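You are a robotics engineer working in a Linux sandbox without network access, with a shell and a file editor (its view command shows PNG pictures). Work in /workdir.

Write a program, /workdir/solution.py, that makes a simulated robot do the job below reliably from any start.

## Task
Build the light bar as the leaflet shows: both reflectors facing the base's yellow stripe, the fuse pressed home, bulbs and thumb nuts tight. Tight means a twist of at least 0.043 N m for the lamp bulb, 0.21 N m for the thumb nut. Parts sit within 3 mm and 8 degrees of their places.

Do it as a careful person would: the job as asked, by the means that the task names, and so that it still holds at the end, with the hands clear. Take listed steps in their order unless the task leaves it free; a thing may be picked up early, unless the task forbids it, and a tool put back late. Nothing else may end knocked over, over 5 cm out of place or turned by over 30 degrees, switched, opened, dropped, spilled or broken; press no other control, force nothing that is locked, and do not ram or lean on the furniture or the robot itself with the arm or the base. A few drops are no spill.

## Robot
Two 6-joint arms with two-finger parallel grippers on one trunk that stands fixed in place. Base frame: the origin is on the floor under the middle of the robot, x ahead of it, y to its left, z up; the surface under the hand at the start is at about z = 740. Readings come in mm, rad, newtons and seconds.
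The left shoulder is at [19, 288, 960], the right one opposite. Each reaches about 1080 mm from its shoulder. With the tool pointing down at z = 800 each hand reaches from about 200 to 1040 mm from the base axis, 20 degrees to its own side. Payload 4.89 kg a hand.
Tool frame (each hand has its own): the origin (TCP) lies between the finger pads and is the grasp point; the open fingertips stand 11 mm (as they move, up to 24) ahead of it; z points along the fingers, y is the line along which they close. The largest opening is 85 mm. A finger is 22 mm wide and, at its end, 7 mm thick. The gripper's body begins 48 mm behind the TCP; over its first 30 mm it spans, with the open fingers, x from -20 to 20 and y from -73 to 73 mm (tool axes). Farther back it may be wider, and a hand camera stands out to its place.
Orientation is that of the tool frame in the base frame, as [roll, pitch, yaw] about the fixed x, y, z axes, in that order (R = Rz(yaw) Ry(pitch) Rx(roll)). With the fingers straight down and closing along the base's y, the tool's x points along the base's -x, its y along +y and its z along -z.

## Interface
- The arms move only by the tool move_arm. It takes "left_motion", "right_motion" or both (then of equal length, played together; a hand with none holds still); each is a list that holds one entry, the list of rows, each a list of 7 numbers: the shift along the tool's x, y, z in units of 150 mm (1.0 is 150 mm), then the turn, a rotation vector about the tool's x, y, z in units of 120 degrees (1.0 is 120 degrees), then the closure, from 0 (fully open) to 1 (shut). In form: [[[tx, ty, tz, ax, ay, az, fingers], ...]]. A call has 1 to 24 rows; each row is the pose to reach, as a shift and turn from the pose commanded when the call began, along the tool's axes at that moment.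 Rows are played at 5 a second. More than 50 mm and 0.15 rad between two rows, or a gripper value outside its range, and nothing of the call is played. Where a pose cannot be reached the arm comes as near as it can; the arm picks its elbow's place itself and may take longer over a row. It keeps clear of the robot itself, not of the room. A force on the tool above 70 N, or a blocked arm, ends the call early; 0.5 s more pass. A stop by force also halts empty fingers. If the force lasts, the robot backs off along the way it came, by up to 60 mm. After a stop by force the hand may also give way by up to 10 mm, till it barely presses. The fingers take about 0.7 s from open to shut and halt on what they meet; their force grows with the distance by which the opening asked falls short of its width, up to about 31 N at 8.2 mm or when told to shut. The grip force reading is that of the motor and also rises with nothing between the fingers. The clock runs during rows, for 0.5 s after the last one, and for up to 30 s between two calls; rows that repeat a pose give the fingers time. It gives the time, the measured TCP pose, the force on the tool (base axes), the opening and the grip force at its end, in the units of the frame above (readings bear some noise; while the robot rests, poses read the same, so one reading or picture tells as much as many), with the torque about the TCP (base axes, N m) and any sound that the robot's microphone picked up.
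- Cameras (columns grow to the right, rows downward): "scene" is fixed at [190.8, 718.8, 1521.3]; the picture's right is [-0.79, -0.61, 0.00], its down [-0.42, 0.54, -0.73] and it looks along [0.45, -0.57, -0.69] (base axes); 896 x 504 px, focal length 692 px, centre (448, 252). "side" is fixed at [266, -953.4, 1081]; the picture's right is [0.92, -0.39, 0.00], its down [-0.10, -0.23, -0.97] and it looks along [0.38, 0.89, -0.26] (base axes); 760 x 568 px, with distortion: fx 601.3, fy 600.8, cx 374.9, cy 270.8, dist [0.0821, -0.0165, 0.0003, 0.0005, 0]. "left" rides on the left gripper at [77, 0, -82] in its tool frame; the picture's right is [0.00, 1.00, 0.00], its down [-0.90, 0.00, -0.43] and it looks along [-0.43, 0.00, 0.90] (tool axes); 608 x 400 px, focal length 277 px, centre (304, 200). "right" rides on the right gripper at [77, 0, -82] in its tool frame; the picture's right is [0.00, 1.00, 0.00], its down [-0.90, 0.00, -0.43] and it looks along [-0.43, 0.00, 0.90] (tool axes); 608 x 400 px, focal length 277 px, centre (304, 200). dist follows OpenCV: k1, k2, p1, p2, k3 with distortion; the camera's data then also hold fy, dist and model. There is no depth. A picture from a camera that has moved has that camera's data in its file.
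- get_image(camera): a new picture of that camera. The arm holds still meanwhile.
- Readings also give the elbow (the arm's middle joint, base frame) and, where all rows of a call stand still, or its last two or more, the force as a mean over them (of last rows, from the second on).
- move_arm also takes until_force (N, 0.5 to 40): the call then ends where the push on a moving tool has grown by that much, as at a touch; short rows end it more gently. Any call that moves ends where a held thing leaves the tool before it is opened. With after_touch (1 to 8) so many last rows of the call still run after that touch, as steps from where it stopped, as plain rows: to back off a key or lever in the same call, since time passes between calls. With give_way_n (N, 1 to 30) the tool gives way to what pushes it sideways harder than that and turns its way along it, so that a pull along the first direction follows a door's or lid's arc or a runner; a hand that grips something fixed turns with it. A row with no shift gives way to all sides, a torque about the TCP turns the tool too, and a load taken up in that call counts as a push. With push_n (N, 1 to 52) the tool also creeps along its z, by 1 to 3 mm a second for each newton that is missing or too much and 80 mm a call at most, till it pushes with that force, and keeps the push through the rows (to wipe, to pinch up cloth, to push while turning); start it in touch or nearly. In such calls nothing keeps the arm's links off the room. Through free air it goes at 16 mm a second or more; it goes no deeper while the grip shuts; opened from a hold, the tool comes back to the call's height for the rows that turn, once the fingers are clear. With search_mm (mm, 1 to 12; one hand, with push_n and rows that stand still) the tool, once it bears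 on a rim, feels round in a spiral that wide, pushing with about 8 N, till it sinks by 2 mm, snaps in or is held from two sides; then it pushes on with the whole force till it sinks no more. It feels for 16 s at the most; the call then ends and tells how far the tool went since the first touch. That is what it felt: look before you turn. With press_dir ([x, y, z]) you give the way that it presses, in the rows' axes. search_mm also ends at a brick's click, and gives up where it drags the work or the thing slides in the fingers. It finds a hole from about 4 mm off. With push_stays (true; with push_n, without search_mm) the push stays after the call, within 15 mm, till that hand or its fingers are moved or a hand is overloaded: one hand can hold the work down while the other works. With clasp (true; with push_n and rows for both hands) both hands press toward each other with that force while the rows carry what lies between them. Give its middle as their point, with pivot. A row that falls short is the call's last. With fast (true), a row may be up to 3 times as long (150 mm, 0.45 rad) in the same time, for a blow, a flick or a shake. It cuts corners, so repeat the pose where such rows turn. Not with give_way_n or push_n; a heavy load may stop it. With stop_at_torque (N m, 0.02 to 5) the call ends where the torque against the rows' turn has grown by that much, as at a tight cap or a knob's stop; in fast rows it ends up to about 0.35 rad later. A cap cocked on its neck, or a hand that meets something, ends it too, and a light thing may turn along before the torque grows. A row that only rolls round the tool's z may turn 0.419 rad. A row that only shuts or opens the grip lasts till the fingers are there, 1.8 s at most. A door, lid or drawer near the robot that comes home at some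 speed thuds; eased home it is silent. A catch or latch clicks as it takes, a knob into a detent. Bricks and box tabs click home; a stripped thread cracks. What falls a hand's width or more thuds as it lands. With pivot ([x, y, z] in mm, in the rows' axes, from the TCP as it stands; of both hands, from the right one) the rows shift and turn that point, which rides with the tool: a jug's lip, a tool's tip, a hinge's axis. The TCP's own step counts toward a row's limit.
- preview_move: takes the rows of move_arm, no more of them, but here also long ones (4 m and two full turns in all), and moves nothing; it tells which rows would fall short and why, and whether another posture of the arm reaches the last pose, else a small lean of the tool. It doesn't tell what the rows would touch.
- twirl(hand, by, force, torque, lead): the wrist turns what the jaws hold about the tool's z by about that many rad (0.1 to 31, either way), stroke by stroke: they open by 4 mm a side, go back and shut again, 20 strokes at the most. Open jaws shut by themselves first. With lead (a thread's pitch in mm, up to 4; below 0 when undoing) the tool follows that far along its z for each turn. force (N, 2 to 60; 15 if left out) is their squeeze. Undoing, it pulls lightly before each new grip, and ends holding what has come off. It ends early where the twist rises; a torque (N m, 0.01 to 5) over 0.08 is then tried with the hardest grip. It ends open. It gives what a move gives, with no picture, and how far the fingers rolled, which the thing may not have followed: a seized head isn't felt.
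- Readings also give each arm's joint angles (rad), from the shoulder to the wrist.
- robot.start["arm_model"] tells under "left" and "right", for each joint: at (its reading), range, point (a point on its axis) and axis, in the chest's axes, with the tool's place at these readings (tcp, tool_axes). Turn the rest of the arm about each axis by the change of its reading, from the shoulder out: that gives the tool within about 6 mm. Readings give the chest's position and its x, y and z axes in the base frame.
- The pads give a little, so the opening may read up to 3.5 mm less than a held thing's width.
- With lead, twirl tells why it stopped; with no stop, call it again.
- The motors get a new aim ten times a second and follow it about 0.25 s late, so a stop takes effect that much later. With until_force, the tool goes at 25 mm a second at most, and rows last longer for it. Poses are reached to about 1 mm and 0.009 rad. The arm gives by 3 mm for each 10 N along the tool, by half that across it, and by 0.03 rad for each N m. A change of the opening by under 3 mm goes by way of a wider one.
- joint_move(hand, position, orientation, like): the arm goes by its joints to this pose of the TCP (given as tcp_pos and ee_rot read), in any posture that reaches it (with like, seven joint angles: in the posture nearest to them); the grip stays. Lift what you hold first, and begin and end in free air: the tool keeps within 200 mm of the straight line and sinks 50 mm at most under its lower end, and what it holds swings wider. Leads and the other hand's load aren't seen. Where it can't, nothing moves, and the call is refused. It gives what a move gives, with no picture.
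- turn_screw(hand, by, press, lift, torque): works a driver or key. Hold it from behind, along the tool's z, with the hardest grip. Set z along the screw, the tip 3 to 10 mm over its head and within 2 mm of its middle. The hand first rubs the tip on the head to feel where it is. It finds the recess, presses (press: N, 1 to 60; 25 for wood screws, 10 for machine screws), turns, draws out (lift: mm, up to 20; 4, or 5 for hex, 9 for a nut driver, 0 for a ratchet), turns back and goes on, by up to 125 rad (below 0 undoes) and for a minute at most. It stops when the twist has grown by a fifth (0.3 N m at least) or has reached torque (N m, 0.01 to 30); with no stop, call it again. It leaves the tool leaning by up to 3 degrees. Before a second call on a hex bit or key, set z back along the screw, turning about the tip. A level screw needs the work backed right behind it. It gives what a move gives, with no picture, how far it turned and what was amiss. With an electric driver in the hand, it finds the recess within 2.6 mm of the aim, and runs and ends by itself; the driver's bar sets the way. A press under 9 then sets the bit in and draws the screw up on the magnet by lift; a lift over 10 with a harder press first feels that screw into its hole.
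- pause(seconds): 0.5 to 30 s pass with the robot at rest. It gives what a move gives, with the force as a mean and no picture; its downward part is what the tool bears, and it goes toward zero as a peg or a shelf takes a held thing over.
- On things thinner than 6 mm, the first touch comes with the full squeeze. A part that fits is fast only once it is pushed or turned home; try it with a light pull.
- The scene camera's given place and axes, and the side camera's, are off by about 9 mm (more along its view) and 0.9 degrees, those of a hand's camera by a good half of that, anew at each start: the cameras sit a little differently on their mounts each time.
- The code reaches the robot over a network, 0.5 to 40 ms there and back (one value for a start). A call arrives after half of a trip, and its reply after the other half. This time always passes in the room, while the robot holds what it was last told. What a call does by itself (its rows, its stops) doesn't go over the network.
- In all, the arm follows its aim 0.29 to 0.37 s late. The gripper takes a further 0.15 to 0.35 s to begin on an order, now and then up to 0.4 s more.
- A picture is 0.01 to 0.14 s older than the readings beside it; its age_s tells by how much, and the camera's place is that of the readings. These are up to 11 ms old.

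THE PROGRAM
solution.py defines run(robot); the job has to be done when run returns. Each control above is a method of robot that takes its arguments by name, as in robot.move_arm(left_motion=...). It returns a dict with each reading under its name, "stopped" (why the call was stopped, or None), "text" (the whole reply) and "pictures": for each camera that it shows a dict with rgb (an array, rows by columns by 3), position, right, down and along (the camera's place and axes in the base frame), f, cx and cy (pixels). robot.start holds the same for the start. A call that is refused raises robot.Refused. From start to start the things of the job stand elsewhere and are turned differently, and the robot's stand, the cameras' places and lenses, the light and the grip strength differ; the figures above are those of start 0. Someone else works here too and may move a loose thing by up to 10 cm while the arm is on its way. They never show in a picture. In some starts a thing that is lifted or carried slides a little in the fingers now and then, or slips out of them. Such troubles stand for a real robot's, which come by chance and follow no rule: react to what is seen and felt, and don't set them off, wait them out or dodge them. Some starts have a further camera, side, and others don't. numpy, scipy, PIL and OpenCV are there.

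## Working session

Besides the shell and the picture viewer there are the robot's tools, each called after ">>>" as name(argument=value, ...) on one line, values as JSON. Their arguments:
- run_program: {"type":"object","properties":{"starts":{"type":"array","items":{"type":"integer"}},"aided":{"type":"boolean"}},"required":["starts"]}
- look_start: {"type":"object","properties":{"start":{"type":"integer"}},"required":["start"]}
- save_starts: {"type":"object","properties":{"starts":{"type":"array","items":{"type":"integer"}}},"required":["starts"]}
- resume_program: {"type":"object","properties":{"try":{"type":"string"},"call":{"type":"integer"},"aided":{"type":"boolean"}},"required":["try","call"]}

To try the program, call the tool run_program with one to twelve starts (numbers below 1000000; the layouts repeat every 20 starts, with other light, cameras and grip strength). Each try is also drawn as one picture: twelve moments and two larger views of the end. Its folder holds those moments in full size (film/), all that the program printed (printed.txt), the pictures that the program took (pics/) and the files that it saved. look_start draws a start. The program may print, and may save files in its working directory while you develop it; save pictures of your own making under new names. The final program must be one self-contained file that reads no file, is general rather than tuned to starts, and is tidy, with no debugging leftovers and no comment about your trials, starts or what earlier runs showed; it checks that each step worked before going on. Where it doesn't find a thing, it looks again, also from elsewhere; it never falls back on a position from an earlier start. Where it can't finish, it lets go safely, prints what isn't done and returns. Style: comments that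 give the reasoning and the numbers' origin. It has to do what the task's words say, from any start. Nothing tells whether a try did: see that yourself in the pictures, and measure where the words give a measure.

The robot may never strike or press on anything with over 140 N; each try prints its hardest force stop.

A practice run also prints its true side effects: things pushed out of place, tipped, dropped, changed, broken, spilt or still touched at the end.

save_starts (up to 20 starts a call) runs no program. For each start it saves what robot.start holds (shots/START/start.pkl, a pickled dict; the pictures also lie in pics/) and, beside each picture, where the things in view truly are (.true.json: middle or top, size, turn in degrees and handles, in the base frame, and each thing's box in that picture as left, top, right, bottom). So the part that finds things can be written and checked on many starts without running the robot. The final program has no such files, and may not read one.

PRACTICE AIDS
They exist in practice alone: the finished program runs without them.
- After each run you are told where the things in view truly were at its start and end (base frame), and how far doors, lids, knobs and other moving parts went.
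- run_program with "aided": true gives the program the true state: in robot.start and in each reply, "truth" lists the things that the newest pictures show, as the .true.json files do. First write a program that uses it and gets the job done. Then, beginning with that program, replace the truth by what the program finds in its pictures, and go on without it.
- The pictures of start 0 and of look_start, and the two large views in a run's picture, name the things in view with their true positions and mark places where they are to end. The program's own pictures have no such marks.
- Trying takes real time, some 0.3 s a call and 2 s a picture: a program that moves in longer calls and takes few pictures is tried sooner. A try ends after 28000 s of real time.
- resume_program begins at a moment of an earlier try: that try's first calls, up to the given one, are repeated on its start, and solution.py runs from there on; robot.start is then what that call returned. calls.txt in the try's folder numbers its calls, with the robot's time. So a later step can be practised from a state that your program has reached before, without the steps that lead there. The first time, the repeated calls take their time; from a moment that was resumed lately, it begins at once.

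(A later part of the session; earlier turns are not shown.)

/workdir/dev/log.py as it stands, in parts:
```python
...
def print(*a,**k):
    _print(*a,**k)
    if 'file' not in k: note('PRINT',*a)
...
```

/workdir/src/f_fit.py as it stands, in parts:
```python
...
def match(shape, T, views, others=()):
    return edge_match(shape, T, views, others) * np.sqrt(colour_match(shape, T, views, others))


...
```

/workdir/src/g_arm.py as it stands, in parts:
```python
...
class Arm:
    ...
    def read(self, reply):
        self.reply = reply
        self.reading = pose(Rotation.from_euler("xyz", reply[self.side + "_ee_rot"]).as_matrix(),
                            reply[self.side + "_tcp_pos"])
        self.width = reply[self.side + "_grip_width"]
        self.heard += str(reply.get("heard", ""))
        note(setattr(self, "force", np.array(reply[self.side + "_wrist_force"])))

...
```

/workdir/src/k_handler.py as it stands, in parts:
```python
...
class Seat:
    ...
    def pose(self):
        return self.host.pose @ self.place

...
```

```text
Trying again: the reflector has slipped out of the fingers.
Trying again: the reflector lies where neither hand can take it.
Trying again: the reflector lies where neither hand can take it.
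Trying again: the reflector lies where neither hand can take it.
Trying again: the reflector lies where neither hand can take it.
Trying again: the reflector lies where neither hand can take it.
Trying again: the reflector lies where neither hand can take it.
GIVEN UP reflector LookupError('too many attempts') 
Trying again: the amber dome has slipped out of the fingers.
Trying again: the amber dome does not go into its place.
Trying again: the reflector has been moved.
Trying again: the amber dome does not go into its place.
Trying again: the cover has slipped out of the fingers.
GIVEN UP cover LookupError('the cover is nowhere to be seen') 
Trying again: the thumb nut is not where it was.
Trying again: the reflector has been moved.
Trying again: the thumb nut has slipped out of the fingers.
OVERTIME
real 5723 cpu 1056 MB 258

start 115: the program ran to its end; ended at 3270 s after 1583 calls; force stops 0; side effects: none; picture: runs/013_start115/film.png
truly, at the start (base frame, mm): light bar base middle [736.0, 2.0, 802.0], turned 90.0 degrees; thrust bush middle [857.0, -143.0, 745.0], turned 40.0 degrees; gear wheel middle [561.0, 228.0, 749.0], turned 104.0 degrees; worm motor middle [783.0, 367.0, 749.0], turned -23.0 degrees; lamp reflector middle [677.0, 252.0, 770.0], turned -167.0 degrees; lens dome middle [996.0, 362.0, 794.0], turned -179.0 degrees; thrust bush middle [616.0, -179.0, 745.0], turned 117.0 degrees; gear wheel middle [656.0, -280.0, 749.0], turned 93.0 degrees; worm motor middle [833.0, -481.0, 749.0], turned 132.0 degrees; lamp reflector middle [742.0, -389.0, 770.0], turned -150.0 degrees; lens dome middle [946.0, -310.0, 794.0], turned 144.0 degrees; diamond mirror middle [861.0, 213.0, 775.0], turned 149.0 degrees; centre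 cover middle [652.0, -498.0, 790.0], turned -77.0 degrees; lamp bulb middle [580.0, 168.0, 764.0], turned 171.0 degrees; thumb nut middle [600.0, -91.0, 748.0], turned -90.0 degrees; lamp bulb middle [595.0, -261.0, 764.0], turned 164.0 degrees
truly, at the end (base frame, mm): light bar base middle [736.0, 2.0, 802.0], turned 90.0 degrees; thrust bush middle [737.0, 108.0, 759.0], turned 60.0 degrees; gear wheel middle [737.0, 107.0, 773.0], turned 99.0 degrees; worm motor middle [713.0, 128.0, 780.0], turned 47.0 degrees; lamp reflector middle [605.0, 256.0, 770.0], turned -91.0 degrees; lens dome middle [735.0, -94.0, 808.0], turned -90.0 degrees; thrust bush middle [736.0, -103.0, 759.0], turned 42.0 degrees; gear wheel middle [736.0, -103.0, 773.0], turned 89.0 degrees; worm motor middle [712.0, 73.0, 769.0], turned 90.0 degrees; lamp reflector middle [734.0, -103.0, 804.0], turned 89.0 degrees; lens dome middle [736.0, 99.0, 808.0], turned 89.0 degrees; diamond mirror middle [736.0, 2.0, 789.0], turned -45.0 degrees; centre cover middle [736.0, 3.0, 812.0], turned 90.0 degrees; lamp bulb middle [692.0, 113.0, 763.0], turned 32.0 degrees; thumb nut middle [696.0, 2.0, 859.0], turned -125.0 degrees; lamp bulb middle [736.0, -103.0, 801.0], turned -165.0 degrees
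Trying again: the bush has slipped out of the fingers.
Trying again: the bush has slipped out of the fingers.
Trying again: the motor has slipped out of the fingers.
GIVEN UP motor LookupError('the motor is nowhere to be seen') 
Trying again: the bulb has slipped out of the fingers.
Trying again: the bulb could not be reached: the fingers met something.
Trying again: the bulb could not be reached: the fingers met something.
Trying again: the bulb could not be reached: the fingers met something.
Trying again: the bulb could not be reached: the fingers met something.
Trying again: the bulb could not be reached: the fingers met something.
Trying again: the bulb could not be reached: the fingers met something.
GIVEN UP bulb LookupError('too many attempts') 
Trying again: the reflector does not go into its place.
Trying again: the reflector does not go into its place.
Trying again: the reflector does not go into its place.
Trying again: the reflector does not go into its place.
Trying again: the reflector does not go into its place.
Trying again: the reflector does not go into its place.
Trying again: the reflector does not go into its place.
GIVEN UP reflector LookupError('too many attempts') 
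Trying again: the fuse has slipped out of the fingers.
Trying again: the mirror has slipped out of the fingers.
Not fitted: motor, bulb, reflector.
real 3044 cpu 316 MB 262

start 116: the program ran to its end; ended at 3205 s after 1446 calls; force stops 0; side effects: none; picture: runs/013_start116/film.png
truly, at the start (base frame, mm): light bar base middle [645.0, -148.0, 802.0], turned -88.0 degrees; thrust bush middle [577.0, 127.0, 745.0], turned 145.0 degrees; gear wheel middle [424.0, 152.0, 749.0], turned -82.0 degrees; worm motor middle [445.0, 320.0, 749.0], turned -107.0 degrees; lamp reflector middle [499.0, 174.0, 770.0], turned -58.0 degrees; lens dome middle [725.0, 221.0, 794.0], turned -11.0 degrees; thrust bush middle [640.0, -606.0, 745.0], turned -91.0 degrees; gear wheel middle [440.0, -301.0, 749.0], turned -22.0 degrees; worm motor middle [461.0, -463.0, 749.0], turned 3.0 degrees; lamp reflector middle [523.0, -667.0, 770.0], turned 79.0 degrees; lens dome middle [711.0, -446.0, 794.0], turned -117.0 degrees; diamond mirror middle [688.0, 105.0, 775.0], turned -3.0 degrees; centre cover middle [564.0, -448.0, 790.0], turned -9.0 degrees; lamp bulb middle [478.0, 248.0, 764.0], turned -73.0 degrees; thumb nut middle [396.0, -32.0, 748.0], turned -152.0 degrees; lamp bulb middle [531.0, -88.0, 764.0], turned 112.0 degrees
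truly, at the end (base frame, mm): light bar base middle [645.0, -148.0, 802.0], turned -88.0 degrees; thrust bush middle [641.0, -43.0, 759.0], turned 108.0 degrees; gear wheel middle [641.0, -43.0, 773.0], turned -87.0 degrees; worm motor middle [666.0, -75.0, 769.0], turned -87.0 degrees; lamp reflector middle [652.0, -253.0, 804.0], turned -87.0 degrees; lens dome middle [642.0, -52.0, 808.0], turned 92.0 degrees; thrust bush middle [650.0, -253.0, 759.0], turned -61.0 degrees; gear wheel middle [650.0, -252.0, 773.0], turned 93.0 degrees; worm motor middle [672.0, -218.0, 769.0], turned -88.0 degrees; lamp reflector middle [770.0, -275.0, 748.0], turned 37.0 degrees; lens dome middle [649.0, -245.0, 808.0], turned -88.0 degrees; diamond mirror middle [646.0, -148.0, 789.0], turned -43.0 degrees; centre cover middle [645.0, -148.0, 812.0], turned 92.0 degrees; lamp bulb middle [641.0, -43.0, 801.0], turned -83.0 degrees; thumb nut middle [605.0, -150.0, 859.0], turned 135.0 degrees; lamp bulb middle [650.0, -253.0, 801.0], turned -140.0 degrees
Trying again: the bush has slipped out of the fingers.
Trying again: the gear has slipped out of the fingers.
Trying again: the motor has slipped out of the fingers.
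Trying again: the motor has slipped out of the fingers.
Trying again: the bulb has slipped out of the fingers.
Trying again: the reflector has slipped out of the fingers.
GIVEN UP reflector LookupError('the reflector is nowhere to be seen') 
Trying again: the fuse has slipped out of the fingers.
Trying again: the mirror has slipped out of the fingers.
Trying again: the thumb nut has slipped out of the fingers.
Not fitted: reflector.
real 3466 cpu 494 MB 256

start 117: the program ran to its end; ended at 1919 s after 1164 calls; force stops 0; side effects: lb motor1 on the floor; picture: runs/013_start117/film.png
truly, at the start (base frame, mm): light bar base middle [652.0, 25.0, 802.0], turned -87.0 degrees; thrust bush middle [534.0, 83.0, 745.0], turned 166.0 degrees; gear wheel middle [555.0, 277.0, 749.0], turned -42.0 degrees; worm motor middle [685.0, 483.0, 749.0], turned 37.0 degrees; lamp reflector middle [441.0, 520.0, 770.0], turned -150.0 degrees; lens dome middle [851.0, 335.0, 794.0], turned 136.0 degrees; thrust bush middle [474.0, -249.0, 745.0], turned 78.0 degrees; gear wheel middle [474.0, -52.0, 749.0], turned 129.0 degrees; worm motor middle [451.0, -391.0, 749.0], turned -15.0 degrees; lamp reflector middle [637.0, -337.0, 770.0], turned -139.0 degrees; lens dome middle [808.0, -381.0, 794.0], turned -103.0 degrees; diamond mirror middle [401.0, 117.0, 775.0], turned 23.0 degrees; centre cover middle [547.0, -270.0, 790.0], turned 4.0 degrees; lamp bulb middle [547.0, 369.0, 764.0], turned -52.0 degrees; thumb nut middle [407.0, 20.0, 748.0], turned -75.0 degrees; lamp bulb middle [508.0, -147.0, 764.0], turned -106.0 degrees
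truly, at the end (base frame, mm): light bar base middle [651.0, 25.0, 802.0], turned -87.0 degrees; thrust bush middle [646.0, 130.0, 759.0], turned 163.0 degrees; gear wheel middle [646.0, 130.0, 773.0], turned -87.0 degrees; worm motor middle [672.0, 98.0, 769.0], turned -88.0 degrees; lamp reflector middle [484.0, -61.0, 770.0], turned 135.0 degrees; lens dome middle [851.0, 335.0, 794.0], turned 136.0 degrees; thrust bush middle [656.0, -80.0, 759.0], turned 96.0 degrees; gear wheel middle [657.0, -80.0, 773.0], turned -87.0 degrees; worm motor middle [387.0, -128.0, 9.0], turned -114.0 degrees; lamp reflector middle [637.0, -337.0, 770.0], turned -139.0 degrees; lens dome middle [808.0, -381.0, 794.0], turned -103.0 degrees; diamond mirror middle [401.0, 117.0, 775.0], turned 23.0 degrees; centre cover middle [547.0, -270.0, 790.0], turned 4.0 degrees; lamp bulb middle [646.0, 130.0, 801.0], turned -80.0 degrees; thumb nut middle [407.0, 20.0, 748.0], turned -75.0 degrees; lamp bulb middle [656.0, -80.0, 801.0], turned -17.0 degrees
 can; nothing moved).
Trying again: the right arm refused a move (row 1 steps farther than a row can; nothing moved).
Trying again: the right arm refused a move (row 1 steps farther than a row can; nothing moved).
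Trying again: the right arm refused a move (row 1 steps farther than a row can; nothing moved).
Trying again: the right arm refused a move (row 1 steps farther than a row can; nothing moved).
Trying again: the right arm refused a move (row 1 steps farther than a row can; nothing moved).
Trying again: the right arm refused a move (row 1 steps farther than a row can; nothing moved).
Trying again: the right arm refused a move (row 1 steps farther than a row can; nothing moved).
Trying again: the right arm refused a move (row 1 steps farther than a row can; nothing moved).
Trying again: the right arm refused a move (row 1 steps farther than a row can; nothing moved).
Trying again: the right arm refused a move (row 1 steps farther than a row can; nothing moved).
Trying again: the right arm refused a move (row 1 steps farther than a row can; nothing moved).
Trying again: the right arm refused a move (row 1 steps farther than a row can; nothing moved).
Trying again: the right arm refused a move (row 1 steps farther than a row can; nothing moved).
Trying again: the right arm refused a move (row 1 steps farther than a row can; nothing moved).
Trying again: the right arm refused a move (row 1 steps farther than a row can; nothing moved).
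Trying again: the right arm refused a move (row 1 steps farther than a row can; nothing moved).
Trying again: the right arm refused a move (row 1 steps farther than a row can; nothing moved).
Trying again: the right arm refused a move (row 1 steps farther than a row can; nothing moved).
Trying again: the right arm refused a move (row 1 steps farther than a row can; nothing moved).
Trying again: the right arm refused a move (row 1 steps farther than a row can; nothing moved).
Trying again: the right arm refused a move (row 1 steps farther than a row can; nothing moved).
Trying again: the right arm refused a move (row 1 steps farther than a row can; nothing moved).
Trying again: the right arm refused a move (row 1 steps farther than a row can; nothing moved).
Trying again: the right arm refused a move (row 1 steps farther than a row can; nothing moved).
Stopping: the work could not be confirmed.
Not fitted: motor, reflector, reflector, fuse, mirror, red dome, amber dome, cover, thumb nut, thumb nut.
real 2033 cpu 301 MB 277
```

```bash
cd /workdir; cp -r src tmp/src013; cd runs; grep -h -E "BREAKAWAY|RETWIRL" 013_start*/log.txt | cut -c1-330; for d in 013_start*; do echo "== $d: $(grep -h '## DROP' $d/log.txt | sed 's/## DROP //; s/\[.*//' | tr '\n' ';')"; done
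```

```text
## BREAKAWAY thumb nut [(-2.925, -0.003), (-2.918, -0.013), (-2.904, -0.033), (-2.896, -0.035), (-2.88, 0.022), (-2.873, -0.09), (-2.859, -0.13), (-2.852, -0.175), (-2.838, -0.147), (-2.826, -0.177), (-2.812, -0.145), (-2.798, -0.148), (-2.793, -0.182), (-2.78, -0.205)]
## RETWIRL (1.0, 'the twist at the wrist rose to the torque asked for')
## BREAKAWAY thumb nut [(-2.92, 0.008), (-2.91, -0.113), (-2.901, -0.087), (-2.883, -0.07), (-2.873, -0.085), (-2.861, -0.028), (-2.846, -0.022), (-2.838, -0.022), (-2.824, -0.007), (-2.815, -0.065), (-2.8, -0.082), (-2.789, -0.093), (-2.779, -0.12), (-2.765, -0.168)]
## RETWIRL (1.0, 'the twist at the wrist rose to the torque asked for')
## BREAKAWAY thumb nut [(-2.779, 0.015), (-2.777, -0.22), (-2.766, -0.255), (-2.749, -0.247), (-2.738, -0.258), (-2.73, -0.265), (-2.717, -0.23), (-2.7, -0.245), (-2.688, -0.225), (-2.677, -0.25), (-2.667, -0.223), (-2.655, -0.197), (-2.643, -0.193), (-2.632, -0.16)]
## RETWIRL (1.0, 'the twist at the wrist rose to the torque asked for')
## BREAKAWAY bulb [(2.782, -0.005), (2.787, -0.083), (2.805, -0.058), (2.812, -0.055), (2.828, -0.062), (2.84, -0.013), (2.849, -0.053), (2.864, -0.062), (2.871, -0.058), (2.887, -0.065), (2.899, -0.043), (2.911, -0.078), (2.922, -0.055), (2.934, -0.018)]
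## RETWIRL (1.0, 'the twist at the wrist rose to the torque asked for')
## BREAKAWAY bulb [(2.068, 0.013), (2.084, 0.01), (2.093, -0.025), (2.108, 0.007), (2.119, 0.013), (2.128, 0.01), (2.145, 0.018), (2.155, 0.01), (2.173, -0.013), (2.182, 0.01), (2.19, -0.01), (2.208, -0.007), (2.217, -0.003), (2.229, 0.02)]
## RETWIRL (1.0, 'the twist at the wrist rose to the torque asked for')
== 013_start100: bush 3 15 height 61 ;bush 4 13 height 100 ;gear 1 32 height 102 ;bulb 11 23 height 142 ;reflector 1 22 height 77 ;mirror 13 15 height 139 ;cover 15 19 height 138 ;
== 013_start101: bush 3 19 height 82 ;bush 11 17 height 119 ;gear 9 17 height 74 ;motor 1 17 height 16 ;bulb 13 15 height 79 ;reflector 2 21 height 75 ;reflector 4 16 height 109 ;red dome 9 17 height 111 ;
== 013_start102: bush 8 14 height 80 ;gear 9 15 height 78 ;motor 16 20 height 76 ;bulb 4 10 height 79 ;bulb 3 14 height 115 ;fuse 5 24 height 23 ;red dome 14 18 height 56 ;amber dome 20 25 height 54 ;cover 18 32 height 103 ;thumb nut 1 16 height 81 ;
== 013_start103: gear 6 16 height 102 ;motor 16 26 height 97 ;bulb 3 17 height 84 ;reflector 11 15 height 113 ;thumb nut 3 24 height 44 ;
== 013_start104: bush 5 13 height 68 ;bush 6 14 height 126 ;gear 5 28 height 32 ;motor 24 47 height 35 ;bulb 6 16 height 58 ;reflector 23 28 height 117 ;mirror 13 17 height 139 ;red dome 4 17 height 34 ;amber dome 18 24 height 51 ;thumb nut 9 17 height 144 ;
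== 013_start105: bush 8 15 height 79 ;bush 6 14 height 70 ;gear 12 20 height 80 ;gear 25 27 height 137 ;motor 3 27 height 13 ;bulb 11 23 height 32 ;fuse 7 27 height 33 ;amber dome 12 16 height 52 ;thumb nut 12 17 height 154 ;
== 013_start112: gear 11 18 height 79 ;motor 16 20 height 78 ;reflector 17 21 height 114 ;reflector 19 35 height 139 ;red dome 23 30 height 138 ;
== 013_start113: bush 6 13 height 82 ;motor 12 14 height 75 ;motor 2 26 height 70 ;bulb 3 18 height 30 ;reflector 22 24 height 115 ;reflector 8 22 height 116 ;fuse 3 37 height 63 ;mirror 8 17 height 140 ;red dome 3 30 height 14 ;
== 013_start114: bush 2 17 height 103 ;bush 17 21 height 80 ;motor 14 28 height 49 ;bulb 18 20 height 80 ;reflector 13 21 height 109 ;amber dome 13 15 height 56 ;cover 17 21 height 140 ;thumb nut 14 24 height 139 ;
== 013_start115: bush 8 11 height 79 ;bush 3 18 height 104 ;motor 16 21 height 71 ;bulb 9 12 height 79 ;fuse 18 22 height 45 ;mirror 5 16 height 50 ;
== 013_start116: bush 5 12 height 79 ;gear 8 21 height 50 ;motor 16 21 height 68 ;motor 4 22 height 74 ;bulb 7 15 height 140 ;reflector 14 32 height 116 ;fuse 8 29 height 35 ;mirror 14 16 height 139 ;thumb nut 14 19 height 156 ;
== 013_start117: bush 1 10 height 59 ;gear 9 24 height 44 ;motor 8 20 height 114 ;bulb 5 15 height 54 ;reflector 9 21 height 78 ;
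```

```bash
cd /workdir/runs; cat > ../dev/ns.py <<'EOF'
# natural slips
import re,glob,sys
for d in sorted(x for p in sys.argv[1:] for x in glob.glob(f'/workdir/runs/{p}_start*')):
    L=open(d+'/log.txt').read().split('\n');g=0
    for i,l in enumerate(L):
        if l.startswith('## gripped'): g=i
        if 'has slipped' in l and not any('## DROP' in x for x in L[g:i]):
            print('==',d[-8:],l[9:])
            mv=[x for x in L[:g] if x.startswith('## move')][-1];print(mv)
            for x in L[g-1:i+3]:
                if not re.match(r'## view|\d+ (pause|get_image)|## PRINT|## gripped',x): print('   ',re.sub(r"\{'heard.*|\(the readings.*",'',x)[:215])
EOF
python ../dev/ns.py 010 013
```

```text
== _start22 Trying again: the red dome has slipped out of the fingers.
## move left 0.59 12 10.0 10.0 [785.42  16.63 754.  ]
    579 move_arm left 2  t=1094.7 [963.6, 239.6, 860.8] [-3.138, 0.172, 2.323] F [-0.8, 0.1, 1.7] M [0.17, 0.27, 0.06] w 12.2 31.4   
    582 move_arm left 20  t=1098.1 [938.2, 216.5, 980.2] [-3.14, 0.168, 2.227] F [0.5, 0.3, -1.0] M [-0.08, 0.06, -0.02] w 0.0 24.8 stopped in row 9 (left hand): the held thing left the tool; the commanded pose is now t
    #T lens dome (972.0, 232.0, 794.0) 133.0 0 (740.0, 848.0)
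    584 move_arm left 2  t=1101.3 [938.0, 216.0, 981.1] [3.14, 0.171, 2.228] F [0.6, 0.2, 0.5] M [-0.02, 0.02, -0.02] w 31.8 0.1   
== _start22 Trying again: the red dome has slipped out of the fingers.
## move left 1.19 12 20.0 20.0 [785.13  16.47 754.  ]
    #T lens dome (972.0, 233.0, 794.0) 133.0 0 (740.0, 848.0)
    615 move_arm left 22  t=1154.2 [919.9, 172.6, 1001.2] [-3.073, 0.178, 3.042] F [0.6, 0.3, 0.0] M [-0.11, 0.04, -0.03] w 0.1 24.6 stopped in row 14 (left hand): the held thing left the tool; the commanded pose is now
    #T lens dome (979.0, 212.0, 794.0) 147.0 0 (740.0, 848.0)
    617 move_arm left 2  t=1157.5 [920.6, 172.0, 1002.4] [-3.072, 0.181, 3.03] F [-0.3, 0.2, -0.2] M [-0.01, -0.03, 0.0] w 31.8 0.1   
== _start22 Trying again: the red dome has slipped out of the fingers.
## move left 1.58 12 30.0 30.0 [799.7 270.  740. ]
    #T lens dome (980.0, 212.0, 794.0) 146.0 0 (740.0, 848.0)
    644 move_arm left 22  t=1208.2 [909.4, 234.5, 1027.4] [-3.14, 0.508, 2.761] F [-0.9, 0.8, -1.5] M [0.01, 0.0, 0.03] w 11.8 31.2   
    #T lens dome (911.0, 234.0, 961.0) 158.0 1 (905.0, 1016.0)
    645 move_arm left 9  t=1210.7 [797.8, 272.3, 875.0] [-3.14, 0.527, -3.141] F [-0.2, -0.4, -0.1] M [0.01, -0.01, -0.02] w 0.2 24.9 stopped in row 9 (left hand): the held thing left the tool; the commanded pose is now
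    #T lens dome (868.0, 251.0, 794.0) 164.0 0 (740.0, 848.0)
    647 move_arm left 2  t=1213.9 [797.9, 272.3, 875.0] [-3.14, 0.527, -3.141] F [-0.5, -0.1, -0.3] M [-0.03, -0.01, -0.03] w 32.2 0.0   
== _start25 Trying again: the motor has slipped out of the fingers.
## move left 2.19 30 10.0 10.0 [836.23 140.07 759.5 ]
    #T worm motor (726.0, 565.0, 749.0) 70.0 0 (740.0, 759.0)
    285 move_arm left 22  t=484.3 [722.7, 538.4, 794.0] [-3.108, -0.145, -2.156] F [-1.0, 0.7, -0.3] M [-0.04, -0.03, 0.02] w 0.1 27.7 stopped in row 8 (left hand): the held thing left the tool; the commanded pose is no
    #T worm motor (727.0, 573.0, 749.0) 76.0 0 (740.0, 759.0)
    287 move_arm left 2  t=487.5 [721.6, 539.4, 794.2] [-3.108, -0.145, -2.145] F [0.9, -0.6, -0.2] M [-0.02, 0.01, 0.01] w 38.9 0.1   
== _start25 Trying again: the fuse has slipped out of the fingers.
## move left 2.71 29 40.0 50.0 [771.01 119.77 754.  ]
    468 move_arm left 2  t=885.7 [660.8, 330.8, 767.0] [-3.14, -0.7, -1.461] F [-0.6, 0.4, 0.0] M [-0.01, 0.01, 0.02] w 28.6 36.7   
    471 move_arm left 22  t=891.9 [711.2, 211.6, 818.2] [-2.533, 0.276, -2.489] F [0.1, -0.2, 0.3] M [0.03, -0.03, 0.01] w 0.1 29.4 stopped in row 22 (left hand): the held thing left the tool; the commanded pose is now 
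    473 move_arm left 2  t=895.1 [711.2, 212.4, 818.1] [-2.531, 0.271, -2.486] F [0.7, 1.2, 0.1] M [0.02, 0.02, -0.01] w 38.8 0.1   
== _start26 Trying again: the motor has slipped out of the fingers.
## move left 1.81 30 0.0 0.0 [758.92  42.35 759.5 ]
    #T worm motor (844.0, 434.0, 749.0) 83.0 0 (740.0, 759.0)
    223 move_arm left 22  t=371.6 [822.9, 424.1, 871.5] [-3.14, -0.002, 1.546] F [-0.8, -0.5, -0.9] M [0.0, 0.0, 0.0] w 0.0 22.0 stopped in row 8 (left hand): the held thing left the tool; the commanded pose is now the 
    #T worm motor (841.0, 434.0, 749.0) 86.0 0 (740.0, 759.0)
    225 move_arm left 2  t=374.7 [822.9, 424.1, 872.6] [-3.142, -0.003, 1.545] F [-0.5, 0.4, -0.6] M [0.05, 0.01, 0.02] w 38.9 0.0   
== start101 Trying again: the cover has slipped out of the fingers.
## move right 0.09 10 0.0 0.0 [ 752.88 -141.52  762.5 ]
    #T centre cover (675.0, -464.0, 790.0) -83.0 0 (740.0, 840.0)
    1066 move_arm right 22  t=2126.6 [727.9, -239.7, 994.2] [-3.142, 0.002, -2.527] F [0.7, 0.5, 0.4] M [0.02, 0.01, 0.02] w 0.0 26.8 stopped in row 22 (right hand): the held thing left the tool; the commanded pose is n
    #T centre cover (725.0, -245.0, 898.0) 32.0 0 (848.0, 948.0)
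    1068 move_arm right 2  t=2129.6 [728.0, -239.5, 994.0] [3.142, 0.002, -2.529] F [0.0, -0.3, 1.1] M [0.04, -0.03, -0.01] w 25.9 0.0   
    1069 move_arm right 8  t=2131.9 [727.9, -239.5, 1039.8] [3.14, 0.002, -2.529] F [-0.3, -0.3, 0.1] M [-0.02, 0.05, -0.06] w 25.9 0.0   
    1070 move_arm right 22  t=2137.0 [740.8, -233.9, 974.2] [3.051, -0.094, 1.304] F [-1.7, -3.3, 11.0] M [-0.14, 0.23, 0.1] w 26.2 0.4   
    #T centre cover (726.0, -243.0, 898.0) 32.0 0 (848.0, 948.0)
== start102 Trying again: the amber dome has slipped out of the fingers.
## move right 0.36 12 0.0 0.0 [635.21 255.21 740.  ]
    1156 move_arm right 2  t=2458.9 [785.8, -184.1, 881.2] [-3.14, 0.0, -1.782] F [0.5, 1.1, 0.6] M [0.03, -0.02, 0.02] w 12.2 23.3   
    1157 move_arm right 22  t=2464.0 [694.4, 74.3, 980.7] [3.138, 0.0, -2.109] F [-0.2, 0.6, -1.4] M [0.01, 0.0, -0.05] w 12.2 23.3   
    #T lens dome (698.0, 81.0, 914.0) -121.0 0 (860.0, 969.0)
    1158 move_arm right 10  t=2465.7 [665.4, 154.1, 895.8] [-3.14, 0.002, -2.223] F [2.0, -2.8, 3.2] M [0.04, 0.1, 0.04] w 0.0 13.4 stopped in row 7 (right hand): the held thing left the tool; the commanded pose is now 
    #T lens dome (826.0, 44.0, 804.0) 92.0 9 (740.0, 868.0)
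    #T lens dome (702.0, 150.0, 806.0) -131.0 90 (740.0, 872.0)
    #T lens dome (703.0, 150.0, 806.0) -131.0 90 (740.0, 872.0)
    1160 move_arm right 2  t=2468.9 [665.2, 155.2, 895.2] [-3.138, 0.002, -2.223] F [-1.3, 1.1, 0.7] M [-0.03, 0.01, -0.03] w 31.5 0.0   
    #T lens dome (709.0, 145.0, 806.0) -131.0 90 (740.0, 872.0)
    1161 move_arm right 7  t=2471.0 [664.1, 154.7, 939.9] [-3.138, 0.002, -2.223] F [-1.0, -0.2, 0.3] M [-0.02, 0.04, 0.01] w 32.0 0.1   
    1162 move_arm right 22  t=2476.1 [487.1, -366.8, 1030.9] [-3.14, 0.0, -2.718] F [-1.6, -0.2, -0.2] M [0.02, 0.01, -0.01] w 32.0 0.1   
    1163 move_arm right 9  t=2478.6 [418.6, -558.2, 1052.8] [-3.142, 0.002, -3.14] F [0.2, 0.7, 0.2] M [0.04, 0.02, 0.02] w 32.0 0.0   
== start104 Trying again: the cover has slipped out of the fingers.
## move right 0.09 10 0.0 0.0 [799.3  -24.65 762.5 ]
    1207 move_arm right 2  t=2560.5 [793.7, -473.4, 855.3] [3.138, 0.005, -2.114] F [0.6, 0.8, 0.5] M [0.0, -0.03, -0.01] w 10.2 35.6   
    1208 move_arm right 22  t=2563.6 [798.7, -299.4, 925.9] [3.136, 0.002, -1.925] F [0.2, -0.5, -0.2] M [0.01, -0.03, 0.01] w 0.2 28.8 stopped in row 12 (right hand): the held thing left the tool; the commanded pose is
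    #T centre cover (766.0, -414.0, 790.0) -120.0 0 (740.0, 840.0)
    1210 move_arm right 2  t=2566.6 [797.9, -300.3, 927.1] [3.138, 0.002, -1.927] F [0.2, -0.3, 0.5] M [-0.04, 0.01, 0.0] w 25.9 0.1   
    1211 move_arm right 8  t=2568.9 [796.4, -299.8, 971.9] [3.138, 0.002, -1.927] F [0.2, -1.1, -0.5] M [-0.04, -0.01, -0.02] w 25.9 0.0   
    1212 move_arm right 22  t=2574.0 [809.4, -293.5, 950.8] [3.028, -0.03, 1.843] F [-0.4, 0.1, 0.0] M [-0.02, 0.02, -0.04] w 25.9 0.0   
    1213 move_arm right 12  t=2577.1 [814.2, -290.9, 937.1] [-3.14, -0.164, 0.524] F [0.5, -1.1, 0.3] M [-0.01, 0.02, 0.01] w 25.9 0.0   
== start105 Trying again: the red dome has slipped out of the fingers.
## move left 0.11 12 0.0 0.0 [813.01 164.78 754.  ]
    1574 move_arm left 2  t=3334.2 [925.6, 457.8, 859.2] [-3.14, 0.0, 2.063] F [0.9, 0.0, 0.5] M [0.12, 0.05, -0.04] w 12.0 38.7   
    1575 move_arm left 20  t=3337.2 [869.1, 318.0, 966.9] [-3.138, 0.002, 1.824] F [0.1, 0.6, -0.9] M [-0.09, 0.04, -0.03] w 0.5 29.5 stopped in row 13 (left hand): the held thing left the tool; the commanded pose is no
    #T lens dome (914.0, 412.0, 794.0) 115.0 0 (740.0, 848.0)
    1577 move_arm left 2  t=3340.4 [869.6, 318.8, 968.7] [-3.14, 0.002, 1.827] F [-0.6, -0.2, 0.2] M [0.01, -0.01, -0.02] w 32.0 0.1   
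    1578 move_arm left 8  t=3342.8 [868.8, 319.6, 1013.7] [-3.14, 0.002, 1.827] F [-0.5, -0.3, -0.4] M [0.0, 0.01, -0.03] w 32.0 0.0   
    1579 move_arm left 15  t=3346.5 [887.7, 319.2, 936.6] [-3.14, -0.173, 0.525] F [-0.4, 0.1, 0.1] M [-0.03, 0.03, 0.01] w 32.0 0.0   
    1580 move_arm left 2  t=3348.4 [887.7, 319.0, 936.4] [-3.14, -0.171, 0.525] F [-0.1, -0.1, 1.2] M [0.01, 0.01, 0.0] w 84.9 0.0   
```

```bash
cd /workdir/dev; python sl.py 010 | awk '{k=$1" "$3$4; if(k!=p) print; p=k}'; echo; python sl.py 013 | awk '{k=$1" "$3; if(k!=p) print; p=k}'; cd ../runs; grep -l "BREAKAWAY bulb" 013*/log.txt; grep -h -E "^[0-9]+ twirl" 013_start{103,113}/log.txt | cut -c1-420 | sed 's/\[[^]]*\] F/F/' | head -24
```

```text
20 86 reflector [-0.8  0.3 -3.7] tilt 1.0 0.4
20 87 reflector [ 0.7 -0.8 -1.9] tilt 2.0 0.1
20 108 red dome [ 0.4 -2.  -1.9] tilt 0.0 0.1
21 31 bush [ 2.1 -0.2 -0.4] tilt 0.0 0.0
21 63 motor [ 1.4 -1.4 -0.2] tilt 0.0 0.1
21 66 bulb [ 1.8 -1.2 -0.1] tilt 0.0 0.0
21 86 reflector [ 1.  -1.1 -1.2] tilt 0.0 0.3
21 119 mirror [ 1.7 -1.3 -0.4] tilt 0.0 0.2
21 131 red dome [ 1.2 -1.  -1.5] tilt 1.0 0.2
21 136 amber dome [ 1.3 -2.2 -0.2] tilt 0.0 0.1
21 161 thumb nut [ 1.6 -1.1  0.6] tilt 0.0 0.4
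22 88 reflector [ 0.4 -0.6 -4.2] tilt 1.0 0.2
22 138 red dome [-0.1  2.9 -3.7] tilt 3.0 0.3
22 145 amber dome [-0.1  0.8 -4.6] tilt 1.0 0.1
22 160 thumb nut [ 0.7 -1.3  3.2] tilt 0.0 0.0
23 32 bush [-0.6 -0.1  0.7] tilt 3.0 0.1
23 33 bush [-1.7  0.3  1.1] tilt 0.0 0.3
23 64 motor [-1.2  1.8 -0.6] tilt 0.0 0.0
23 72 bulb [-0.5  0.2  0.6] tilt 5.0 0.4
23 78 bulb [ 1.3 -1.3 -0.8] tilt 0.0 0.4
23 85 reflector [ 1.9  0.1 -1. ] tilt 1.0 0.4
23 146 mirror [-2.3  0.2  0.3] tilt 0.0 0.2
23 158 amber dome [-2.  -0.2 -0.2] tilt 0.0 0.2
23 169 cover [-1.8 -0.2  0.5] tilt 0.0 0.0
24 49 gear [-1.9  0.4 -0. ] tilt 0.0 0.3
24 75 bulb [-2.  -0.8  0.5] tilt 0.0 0.3
24 109 mirror [-0.7  0.1 -2.2] tilt 0.0 0.0
24 117 red dome [-0.4 -1.9 -0.8] tilt 0.0 0.1
24 123 amber dome [-2.1 -2.6  0.1] tilt 0.0 0.2
24 130 cover [-2.  -1.2  0.2] tilt 0.0 0.5
24 132 cover [-1.5 -1.5  0.6] tilt 0.0 0.1
24 133 cover [-1.  -1.8  0.2] tilt 0.0 0.1
25 83 bulb [-0.1 -0.2  0.6] tilt 3.0 0.1
25 95 reflector [-1.8 -1.   0.1] tilt 0.0 0.4
25 96 reflector [-1.5 -0.5 -1.1] tilt 0.0 0.2
25 128 cover [-0.8  0.1 -5.8] tilt 0.0 0.3
25 129 cover [-0.6 -1.9  1. ] tilt 0.0 0.2
25 130 cover [-1.1 -1.8  1.1] tilt 0.0 0.4
25 131 cover [-1.  -1.7  1.2] tilt 0.0 0.3
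26 66 motor [-0.8  0.2  0.5] tilt 3.0 0.3
26 79 bulb [ 0.  -0.5  0.9] tilt 3.0 0.1
26 91 reflector [-1.7 -0.8 -6.4] tilt 2.0 0.4
27 33 bush [ 2.1 -0.4 -0.1] tilt 0.0 0.2
27 57 motor [2.  0.3 0.8] tilt 0.0 0.1
27 86 reflector [ 2.2 -0.5 -0.2] tilt 0.0 0.2
28 32 bush [ 1.1 -1.5  0.3] tilt 0.0 0.3
28 57 motor [ 1.8 -1.  -0.6] tilt 0.0 0.2
28 85 reflector [ 1.5 -0.4 -1.1] tilt 0.0 0.1
28 114 amber dome [ 0.9 -1.7 -0.4] tilt 0.0 0.5
31 31 bush [ 1.5  0.3 -1.2] tilt 0.0 0.1
31 74 bulb [ 0.6 -0.1  0.1] tilt 3.0 0.4
31 86 reflector [ 1.5 -1.2 -0.4] tilt 0.0 0.1

00 73 motor [ 0.9  0.7 -1.5] tilt 0.0 0.3
00 77 bulb [-0.7  0.6  1.4] tilt 3.0 0.2
01 52 bush [0.7 1.2 1.1] tilt 17.0 0.3
01 65 gear [0.9 1.7 0.2] tilt 0.0 0.2
01 78 motor [ 0.7  1.2 -1.7] tilt 4.0 0.1
01 112 bulb [1.9 1.4 1.2] tilt 1.0 0.1
01 218 amber dome [0.6 2.4 1.3] tilt 0.0 0.3
02 54 gear [-0.6  2.3  0.2] tilt 0.0 0.3
02 64 motor [-0.5  1.6  1.1] tilt 178.0 0.2
03 81 bulb [0.1 0.3 0.4] tilt 3.0 0.1
03 184 amber dome [0.9 1.1 0.4] tilt 2.0 0.1
03 288 cover [-1.7  0.6 -1.6] tilt 0.0 0.1
04 37 bush [ 1.7 -0.  -1. ] tilt 0.0 0.2
04 74 motor [ 0.9 -0.5  2.4] tilt 175.0 0.4
04 138 reflector [-0.9  0.1  1.3] tilt 9.0 0.3
04 410 cover [0.4 2.4 1. ] tilt 0.0 0.3
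05 65 gear [ 0.1 -0.7 -7.9] tilt 180.0 0.2
05 299 reflector [ 0.8  0.1 -5.8] tilt 2.0 0.6
05 451 thumb nut [-0.6  0.1  4.7] tilt 0.0 0.2
12 30 bush [ 1.8 -0.7  0. ] tilt 0.0 0.4
12 64 motor [ 1.1 -1.4 -3.3] tilt 89.0 89.5
12 256 reflector [ 2.1 -0.4  0.8] tilt 0.0 0.3
12 389 amber dome [ 1.5  1.3 -0.6] tilt 0.0 0.1
12 400 cover [ 0.9 -1.5 -0.7] tilt 1.0 0.3
12 410 thumb nut [ 1.7 -0.8 -0.2] tilt 1.0 0.1
13 172 motor [-0.6 -1.1  0.2] tilt 3.0 0.3
13 466 bulb [-0.1 -0.8 -0.6] tilt 4.0 0.3
13 572 reflector [-7.6  5.9  0. ] tilt 20.0 0.4
14 36 bush [1.8 1.  0. ] tilt 0.0 0.1
14 53 gear [-1.4 -2.3 -0.8] tilt 0.0 0.5
14 61 motor [ 1.5  0.8 -0.7] tilt 3.0 0.0
14 243 bulb [-0.3  1.5  1.6] tilt 2.0 0.3
14 548 reflector [ 1.2  1.6 -0.1] tilt 1.0 0.5
14 593 mirror [-0.6  0.1 -1.8] tilt 0.0 0.4
14 602 red dome [-0.2  3.  -0.5] tilt 0.0 0.1
14 625 amber dome [ 1.3  1.4 -0.7] tilt 0.0 0.2
15 172 bulb [ 0.4 -1.8  1.3] tilt 3.0 0.4
15 234 reflector [1.7 1.9 0.6] tilt 0.0 0.2
15 293 mirror [ 6.9 -0.5  0.9] tilt 10.0 0.3
15 333 thumb nut [ 2.1 -0.8  0.1] tilt 0.0 0.4
16 63 motor [-1.  -0.4 -3.8] tilt 90.0 89.9
16 96 bulb [ 1.5 -0.1  1.4] tilt 2.0 0.3
16 293 cover [ 0.2 -1.9  0.6] tilt 1.0 0.4
17 44 bush [-1.2 -1.7  0.1] tilt 1.0 0.2
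013_start105/log.txt
013_start113/log.txt
319 twirl right  {'hand': 'right', 'by': 25, 'force': 12, 'lead': 3.0, 'torque': 0.07} t=652.4 [796.2, -202.2, 827.0] F [0.0, 0.0, 0.1] M [-0.01, -0.05, -0.03] w 28.4 0.1 the twist at the wrist rose to the torque asked for fingers rolled: 12.252 | strokes: 7 {'fingers rolled': 12.252, 'strokes': 7}
368 twirl right  {'hand': 'right', 'by': -25, 'force': 12, 'lead': -3.0, 'torque': 0.14} t=806.9 [796.2, -202.4, 838.0] F [0.1, 0.2, 0.5] M [-0.01, 0.01, -0.01] w 18.7 28.4 it has come off its thread and is still held fingers rolled: -15.184 | strokes: 6 {'fingers rolled': -15.184, 'strokes': 6}
382 twirl right  {'hand': 'right', 'by': 25, 'force': 12, 'lead': 3.0, 'torque': 0.07} t=887.4 [797.5, -202.3, 826.8] F [-0.4, -0.7, 0.5] M [0.01, 0.0, 0.0] w 29.1 0.1 the twist at the wrist rose to the torque asked for fingers rolled: 12.357 | strokes: 7 {'fingers rolled': 12.357, 'strokes': 7}
458 twirl left  {'hand': 'left', 'by': 25, 'force': 12, 'lead': 3.0, 'torque': 0.07} t=1084.2 [806.8, 7.9, 825.3] F [-0.6, 0.5, 1.3] M [0.04, 0.0, 0.0] w 28.4 0.1 the twist at the wrist rose to the torque asked for fingers rolled: 12.252 | strokes: 7 {'fingers rolled': 12.252, 'strokes': 7}
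1580 twirl right  {'hand': 'right', 'by': 25, 'force': 12, 'lead': 1.0, 'torque': 0.3} t=3214.9 [841.4, -99.7, 885.8] F [-0.5, -0.1, -0.7] M [0.02, -0.01, -0.03] w 41.1 0.1  fingers rolled: 18.675 | strokes: 7 {'fingers rolled': 18.675, 'strokes': 7}
1581 twirl right  {'hand': 'right', 'by': 25, 'force': 12, 'lead': 1.0, 'torque': 0.3} t=3277.7 [840.9, -99.5, 884.3] F [-0.2, -0.5, 0.5] M [0.0, -0.02, -0.03] w 41.1 0.0  fingers rolled: 15.708 | strokes: 6 {'fingers rolled': 15.708, 'strokes': 6}
1582 twirl right  {'hand': 'right', 'by': 25, 'force': 12, 'lead': 1.0, 'torque': 0.3} t=3322.0 [841.2, -99.2, 884.7] F [0.2, 0.2, -1.0] M [0.0, -0.01, 0.0] w 41.0 0.0 the twist at the wrist rose to the torque asked for fingers rolled: 3.246 | strokes: 5 {'fingers rolled': 3.246, 'strokes': 5}
1653 twirl right  {'hand': 'right', 'by': 25, 'force': 12, 'lead': 1.0, 'torque': 0.3} t=3406.3 [841.2, -99.5, 884.7] F [0.1, 0.4, -0.3] M [0.02, 0.01, 0.01] w 41.7 0.1 the twist at the wrist rose to the torque asked for fingers rolled: 0.14 | strokes: 2 {'fingers rolled': 0.14, 'strokes': 2}
1686 twirl right  {'hand': 'right', 'by': 25, 'force': 12, 'lead': 1.0, 'torque': 0.3} t=3533.1 [761.6, -95.3, 884.3] F [0.0, -0.2, -0.3] M [-0.03, -0.02, -0.01] w 41.3 0.0  fingers rolled: 18.675 | strokes: 7 {'fingers rolled': 18.675, 'strokes': 7}
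1687 twirl right  {'hand': 'right', 'by': 25, 'force': 12, 'lead': 1.0, 'torque': 0.3} t=3596.1 [761.9, -95.0, 882.3] F [-0.1, -0.4, -0.5] M [-0.02, 0.0, 0.0] w 41.3 0.0  fingers rolled: 15.708 | strokes: 6 {'fingers rolled': 15.708, 'strokes': 6}
1688 twirl right  {'hand': 'right', 'by': 25, 'force': 12, 'lead': 1.0, 'torque': 0.3} t=3631.1 [761.8, -95.3, 882.3] F [0.0, -0.3, -0.5] M [-0.01, 0.01, -0.02] w 40.8 0.0 the twist at the wrist rose to the torque asked for fingers rolled: 3.159 | strokes: 4 {'fingers rolled': 3.159, 'strokes': 4}
1717 twirl right  {'hand': 'right', 'by': 25, 'force': 12, 'lead': 3.0, 'torque': 0.07} t=3354.6 [787.2, -184.6, 827.4] F [0.5, 0.4, 0.5] M [-0.01, 0.01, -0.01] w 28.7 0.0 the twist at the wrist rose to the torque asked for fingers rolled: 12.252 | strokes: 7 {'fingers rolled': 12.252, 'strokes': 7}
1798 twirl left  {'hand': 'left', 'by': 25, 'force': 12, 'lead': 3.0, 'torque': 0.07} t=3507.5 [780.6, 24.5, 832.3] F [0.6, 0.2, 0.5] M [-0.03, -0.01, -0.02] w 29.4 0.0 the twist at the wrist rose to the torque asked for fingers rolled: 0.419 | strokes: 2 {'fingers rolled': 0.419, 'strokes': 2}
1869 twirl left  {'hand': 'left', 'by': 25, 'force': 12, 'lead': 3.0, 'torque': 0.07} t=3592.5 [781.0, 24.3, 832.2] F [-0.4, 0.1, -0.6] M [-0.01, 0.02, 0.05] w 29.0 0.1 the twist at the wrist rose to the torque asked for fingers rolled: 0.017 | strokes: 2 {'fingers rolled': 0.017, 'strokes': 2}
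1894 twirl left  {'hand': 'left', 'by': -25, 'force': 12, 'lead': -3.0, 'torque': 0.14} t=3646.2 [781.5, 26.1, 837.5] F [0.0, 0.0, 0.2] M [0.0, 0.01, 0.0] w 19.1 22.5 it has come off its thread and is still held fingers rolled: -2.618 | strokes: 2 {'fingers rolled': -2.618, 'strokes': 2}
1913 twirl left  {'hand': 'left', 'by': 25, 'force': 12, 'lead': 3.0, 'torque': 0.07} t=3728.4 [781.8, 25.6, 825.6] F [0.7, 0.6, 0.9] M [0.0, -0.02, 0.02] w 28.5 0.0 the twist at the wrist rose to the torque asked for fingers rolled: 12.252 | strokes: 7 {'fingers rolled': 12.252, 'strokes': 7}
2790 twirl right  {'hand': 'right', 'by': 25, 'force': 12, 'lead': 1.0, 'torque': 0.3} t=5428.8 [744.3, -80.9, 886.1] F [-0.9, 0.9, -0.5] M [0.02, -0.05, 0.02] w 41.7 0.1  fingers rolled: 18.675 | strokes: 7 {'fingers rolled': 18.675, 'strokes': 7}
2791 twirl right  {'hand': 'right', 'by': 25, 'force': 12, 'lead': 1.0, 'torque': 0.3} t=5491.7 [744.4, -80.1, 884.1] F [-0.1, 0.1, 0.0] M [0.02, -0.01, -0.03] w 41.0 0.0  fingers rolled: 15.708 | strokes: 6 {'fingers rolled': 15.708, 'strokes': 6}
2792 twirl right  {'hand': 'right', 'by': 25, 'force': 12, 'lead': 1.0, 'torque': 0.3} t=5526.2 [744.0, -80.6, 883.8] F [0.0, -1.2, 0.2] M [-0.03, 0.04, -0.01] w 41.0 0.1 the twist at the wrist rose to the torque asked for fingers rolled: 3.526 | strokes: 4 {'fingers rolled': 3.526, 'strokes': 4}
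2827 twirl right  {'hand': 'right', 'by': -25, 'force': 12, 'lead': -1.0, 'torque': 0.6} t=5656.1 [743.2, -80.7, 882.2] F [-0.6, -0.5, 0.0] M [0.01, -0.01, -0.02] w 42.4 0.0  fingers rolled: -15.184 | strokes: 6 {'fingers rolled': -15.184, 'strokes': 6}
2828 twirl right  {'hand': 'right', 'by': -25, 'force': 12, 'lead': -1.0, 'torque': 0.6} t=5718.9 [743.0, -81.0, 883.9] F [0.5, 0.1, -0.1] M [0.0, 0.0, 0.0] w 41.3 0.1  fingers rolled: -12.566 | strokes: 5 {'fingers rolled': -12.566, 'strokes': 5}
2829 twirl right  {'hand': 'right', 'by': -25, 'force': 12, 'lead': -1.0, 'torque': 0.6} t=5779.6 [743.9, -81.5, 890.4] F [-0.3, -1.0, -0.5] M [0.02, -0.01, 0.0] w 27.0 28.9 it has come off its thread and is still held fingers rolled: -12.566 | strokes: 5 {'fingers rolled': -12.566, 'strokes': 5}
2840 twirl right  {'hand': 'right', 'by': 25, 'force': 12, 'lead': 1.0, 'torque': 0.3} t=5860.9 [744.1, -81.0, 882.9] F [-0.3, 0.1, 0.5] M [0.03, 0.0, 0.01] w 41.1 0.1  fingers rolled: 18.675 | strokes: 7 {'fingers rolled': 18.675, 'strokes': 7}
2841 twirl right  {'hand': 'right', 'by': 25, 'force': 12, 'lead': 1.0, 'torque': 0.3} t=5924.6 [743.9, -80.2, 880.7] F [0.6, 0.4, -0.7] M [-0.02, -0.04, 0.04] w 41.1 0.2  fingers rolled: 15.708 | strokes: 6 {'fingers rolled': 15.708, 'strokes': 6}
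```

```bash
cd /workdir/runs; cat > ../dev/lg.sh <<'EOF'
#!/bin/bash
# lg.sh RUN PATTERN BEFORE AFTER [NTH]
f=/workdir/runs/$1/log.txt
grep -v -E '^[0-9]+ (pause|get_image)' $f | sed -E "s/\(the readings are.*//; s/; the commanded pose.*//; s/ M \[[^]]*\]//; s/\{'heard.*//; s/move_arm //; s/\.0,/,/g; s/\.0\]/]/g" > /tmp/lg.txt
n=$(grep -n -E "$2" /tmp/lg.txt | sed -n "${5:-1}p" | cut -d: -f1)
sed -n "$((n-$3)),$((n+$4))p" /tmp/lg.txt | cut -c1-${W:-190}
EOF
chmod +x ../dev/lg.sh; ../dev/lg.sh 013_start117 "refused" 14 2; echo; ../dev/lg.sh 013_start105 "out of reach" 10 2; echo;  ../dev/lg.sh 013_start101 "passed its limit" 16 4
```

```text
#T lamp reflector (486, -61, 785.0) 135.0 0 (754, 815.0)
## view 176
## held reflector [ 0.25 -0.11  0.  ] 0.48
799 right 1 {'until_force': 3} t=1627.8 [466.9, -78.4, 795.1] [3.141, 1.04, -2.363] F [-0.5, 0, -0.2] w 52.0 21.7   
#T lamp reflector (485, -61, 774.0) 135.0 0 (744, 804.0)
800 right 10 {'push_n': 3} t=1630.5 [466.5, -78.2, 791] [-3.138, 1.044, -2.361] F [-0.3, -0.1, 3.5] w 52.0 21.8   
#T lamp reflector (484, -61, 770.0) 135.0 0 (740, 800.0)
801 right 2  t=1632.0 [466.8, -78.4, 790.3] [3.128, 1.046, -2.377] F [-0.8, 0.3, -0.3] w 67.7 0.0   
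802 right 10  t=1634.7 [467.7, -79.3, 835.3] [3.128, 1.046, -2.377] F [0, 0.3, -0.2] w 67.7 0.1   
## view 177
## sight reflector [ 0.14  0.31 -0.  ] 0.15 0.46
## checkpoint 804
## ===== reflector 3
805 right 22  t=1638.1 [411.2, -138.4, 867.2] [3.131, 1.01, -2.377] F [1, 0.3, 0.2] w 67.7 0.0  right hand out of reach, approached as far as the arm can: row 6 (row 6: the arm would meet th
## PRINT Trying again: the right arm refused a move (row 1 steps farther than a row can; nothing moved).
## checkpoint 806
## ===== reflector 4

1217 right 2  t=2558.6 [775.5, -303.4, 802.6] [-3.134, -0.004, -3.121] F [-0.4, -0.3, 0.2] w 52.1 38.4   
## gripped 52.1 52
1218 right 22  t=2563.8 [805, -113.3, 905] [-3.138, -0.004, -0.911] F [0.7, 0.2, 0.4] w 52.1 38.2   
#T lamp reflector (802, -109, 872.0) -142.0 0 (842, 902.0)
1219 right 9  t=2566.3 [817.2, -37.1, 916.9] [3.14, 0.007, -0.005] F [-0.9, 0, -0.7] w 52.1 38.4   
#T lamp reflector (812, -37, 885.0) -90.0 1 (854, 915.0)
## view 297
## held reflector [ 0.5   0.04 -0.  ] 0.64
## sight base [-0.83 -0.15 -0.  ] 0.04 0.66
## sight gear [ 0.15 -1.52  0.  ] 47.74 0.31
1222 right 8 {'until_force': 4} t=2573.2 [817.7, 82.9, 893.6] [3.14, -0.009, 0.154] F [-0.8, 0.5, -0.4] w 52.1 38.9  right hand out of reach, approached as far as the arm can: row 7 (row 7: 
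#T lamp reflector (813, 82, 861.0) -81.0 0 (831, 891.0)
## view 298

1061 right 2  t=2114.7 [675.6, -463.7, 903.8] [-3.142, -0.003, 1.695] F [-0.3, -0.5, 0.3] w 25.6 0.1   
1062 right 7  t=2116.8 [675, -464.1, 879.5] [-3.142, -0.003, 1.695] F [0.7, 0.8, 0.3] w 25.6 0.0   
1063 right 2 {'until_force': 4} t=2118.5 [675.1, -464.1, 853.9] [3.14, 0.003, 1.686] F [0, -0.8, -0.9] w 25.6 0.0   
1064 right 2  t=2119.5 [674.9, -463.8, 854] [-3.14, -0.003, 1.695] F [-0.6, -0.8, -0.4] w 25.6 0.0   
1065 right 2  t=2121.2 [674.9, -463.8, 854] [3.142, -0.004, 1.703] F [-0.6, -0.4, 0.1] w 10.3 33.6   
#T centre cover (675, -464, 790.0) -83.0 0 (740, 840.0)
## gripped 10.3 10
1066 right 22  t=2126.6 [727.9, -239.7, 994.2] [-3.142, 0.002, -2.527] F [0.7, 0.5, 0.4] w 0.0 26.8 stopped in row 22 (right hand): the held thing left the tool
#T centre cover (725, -245, 898.0) 32.0 0 (848, 948.0)
1068 right 2  t=2129.6 [728, -239.5, 994] [3.142, 0.002, -2.529] F [0, -0.3, 1.1] w 25.9 0.0   
1069 right 8  t=2131.9 [727.9, -239.5, 1039.8] [3.14, 0.002, -2.529] F [-0.3, -0.3, 0.1] w 25.9 0.0   
## PRINT Trying again: the cover has slipped out of the fingers.
1070 right 22  t=2137.0 [740.8, -233.9, 974.2] [3.051, -0.094, 1.304] F [-1.7, -3.3, 11] w 26.2 0.4   
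#T centre cover (726, -243, 898.0) 32.0 0 (848, 948.0)
1071 right 8  t=2139.9 [746.4, -229.1, 960.3] [3.099, -0.201, 0.524] F [-2, -2.4, 56.4] w 32.6 11.8   
#T centre cover (735, -243, 898.0) 31.0 0 (848, 948.0)
1072 right 1  t=2140.8 [747.6, -228.6, 962.1] [3.091, -0.192, 0.525] F [-3.1, 1.2, 8.5] w 30.3 4.3 stopped in row 1 (right hand): the force on the tool passed its limit at 89 N 
#T centre cover (736, -243, 898.0) 31.0 0 (848, 948.0)
## PRINT Trying again: the right arm did not get to its pose (stopped in row 1 (right hand): the force on the tool passed its limit at 89 N 
1073 right 6  t=2142.8 [746.7, -230.3, 960.8] [3.117, -0.199, 0.522] F [3.9, 2.4, 53.6] w 31.7 12.0  stops so far: 1, the hardest at 89 N {'stops so far': '1, the hardest at 89 N'}
#T centre cover (736, -245, 898.0) 31.0 0 (848, 948.0)
```

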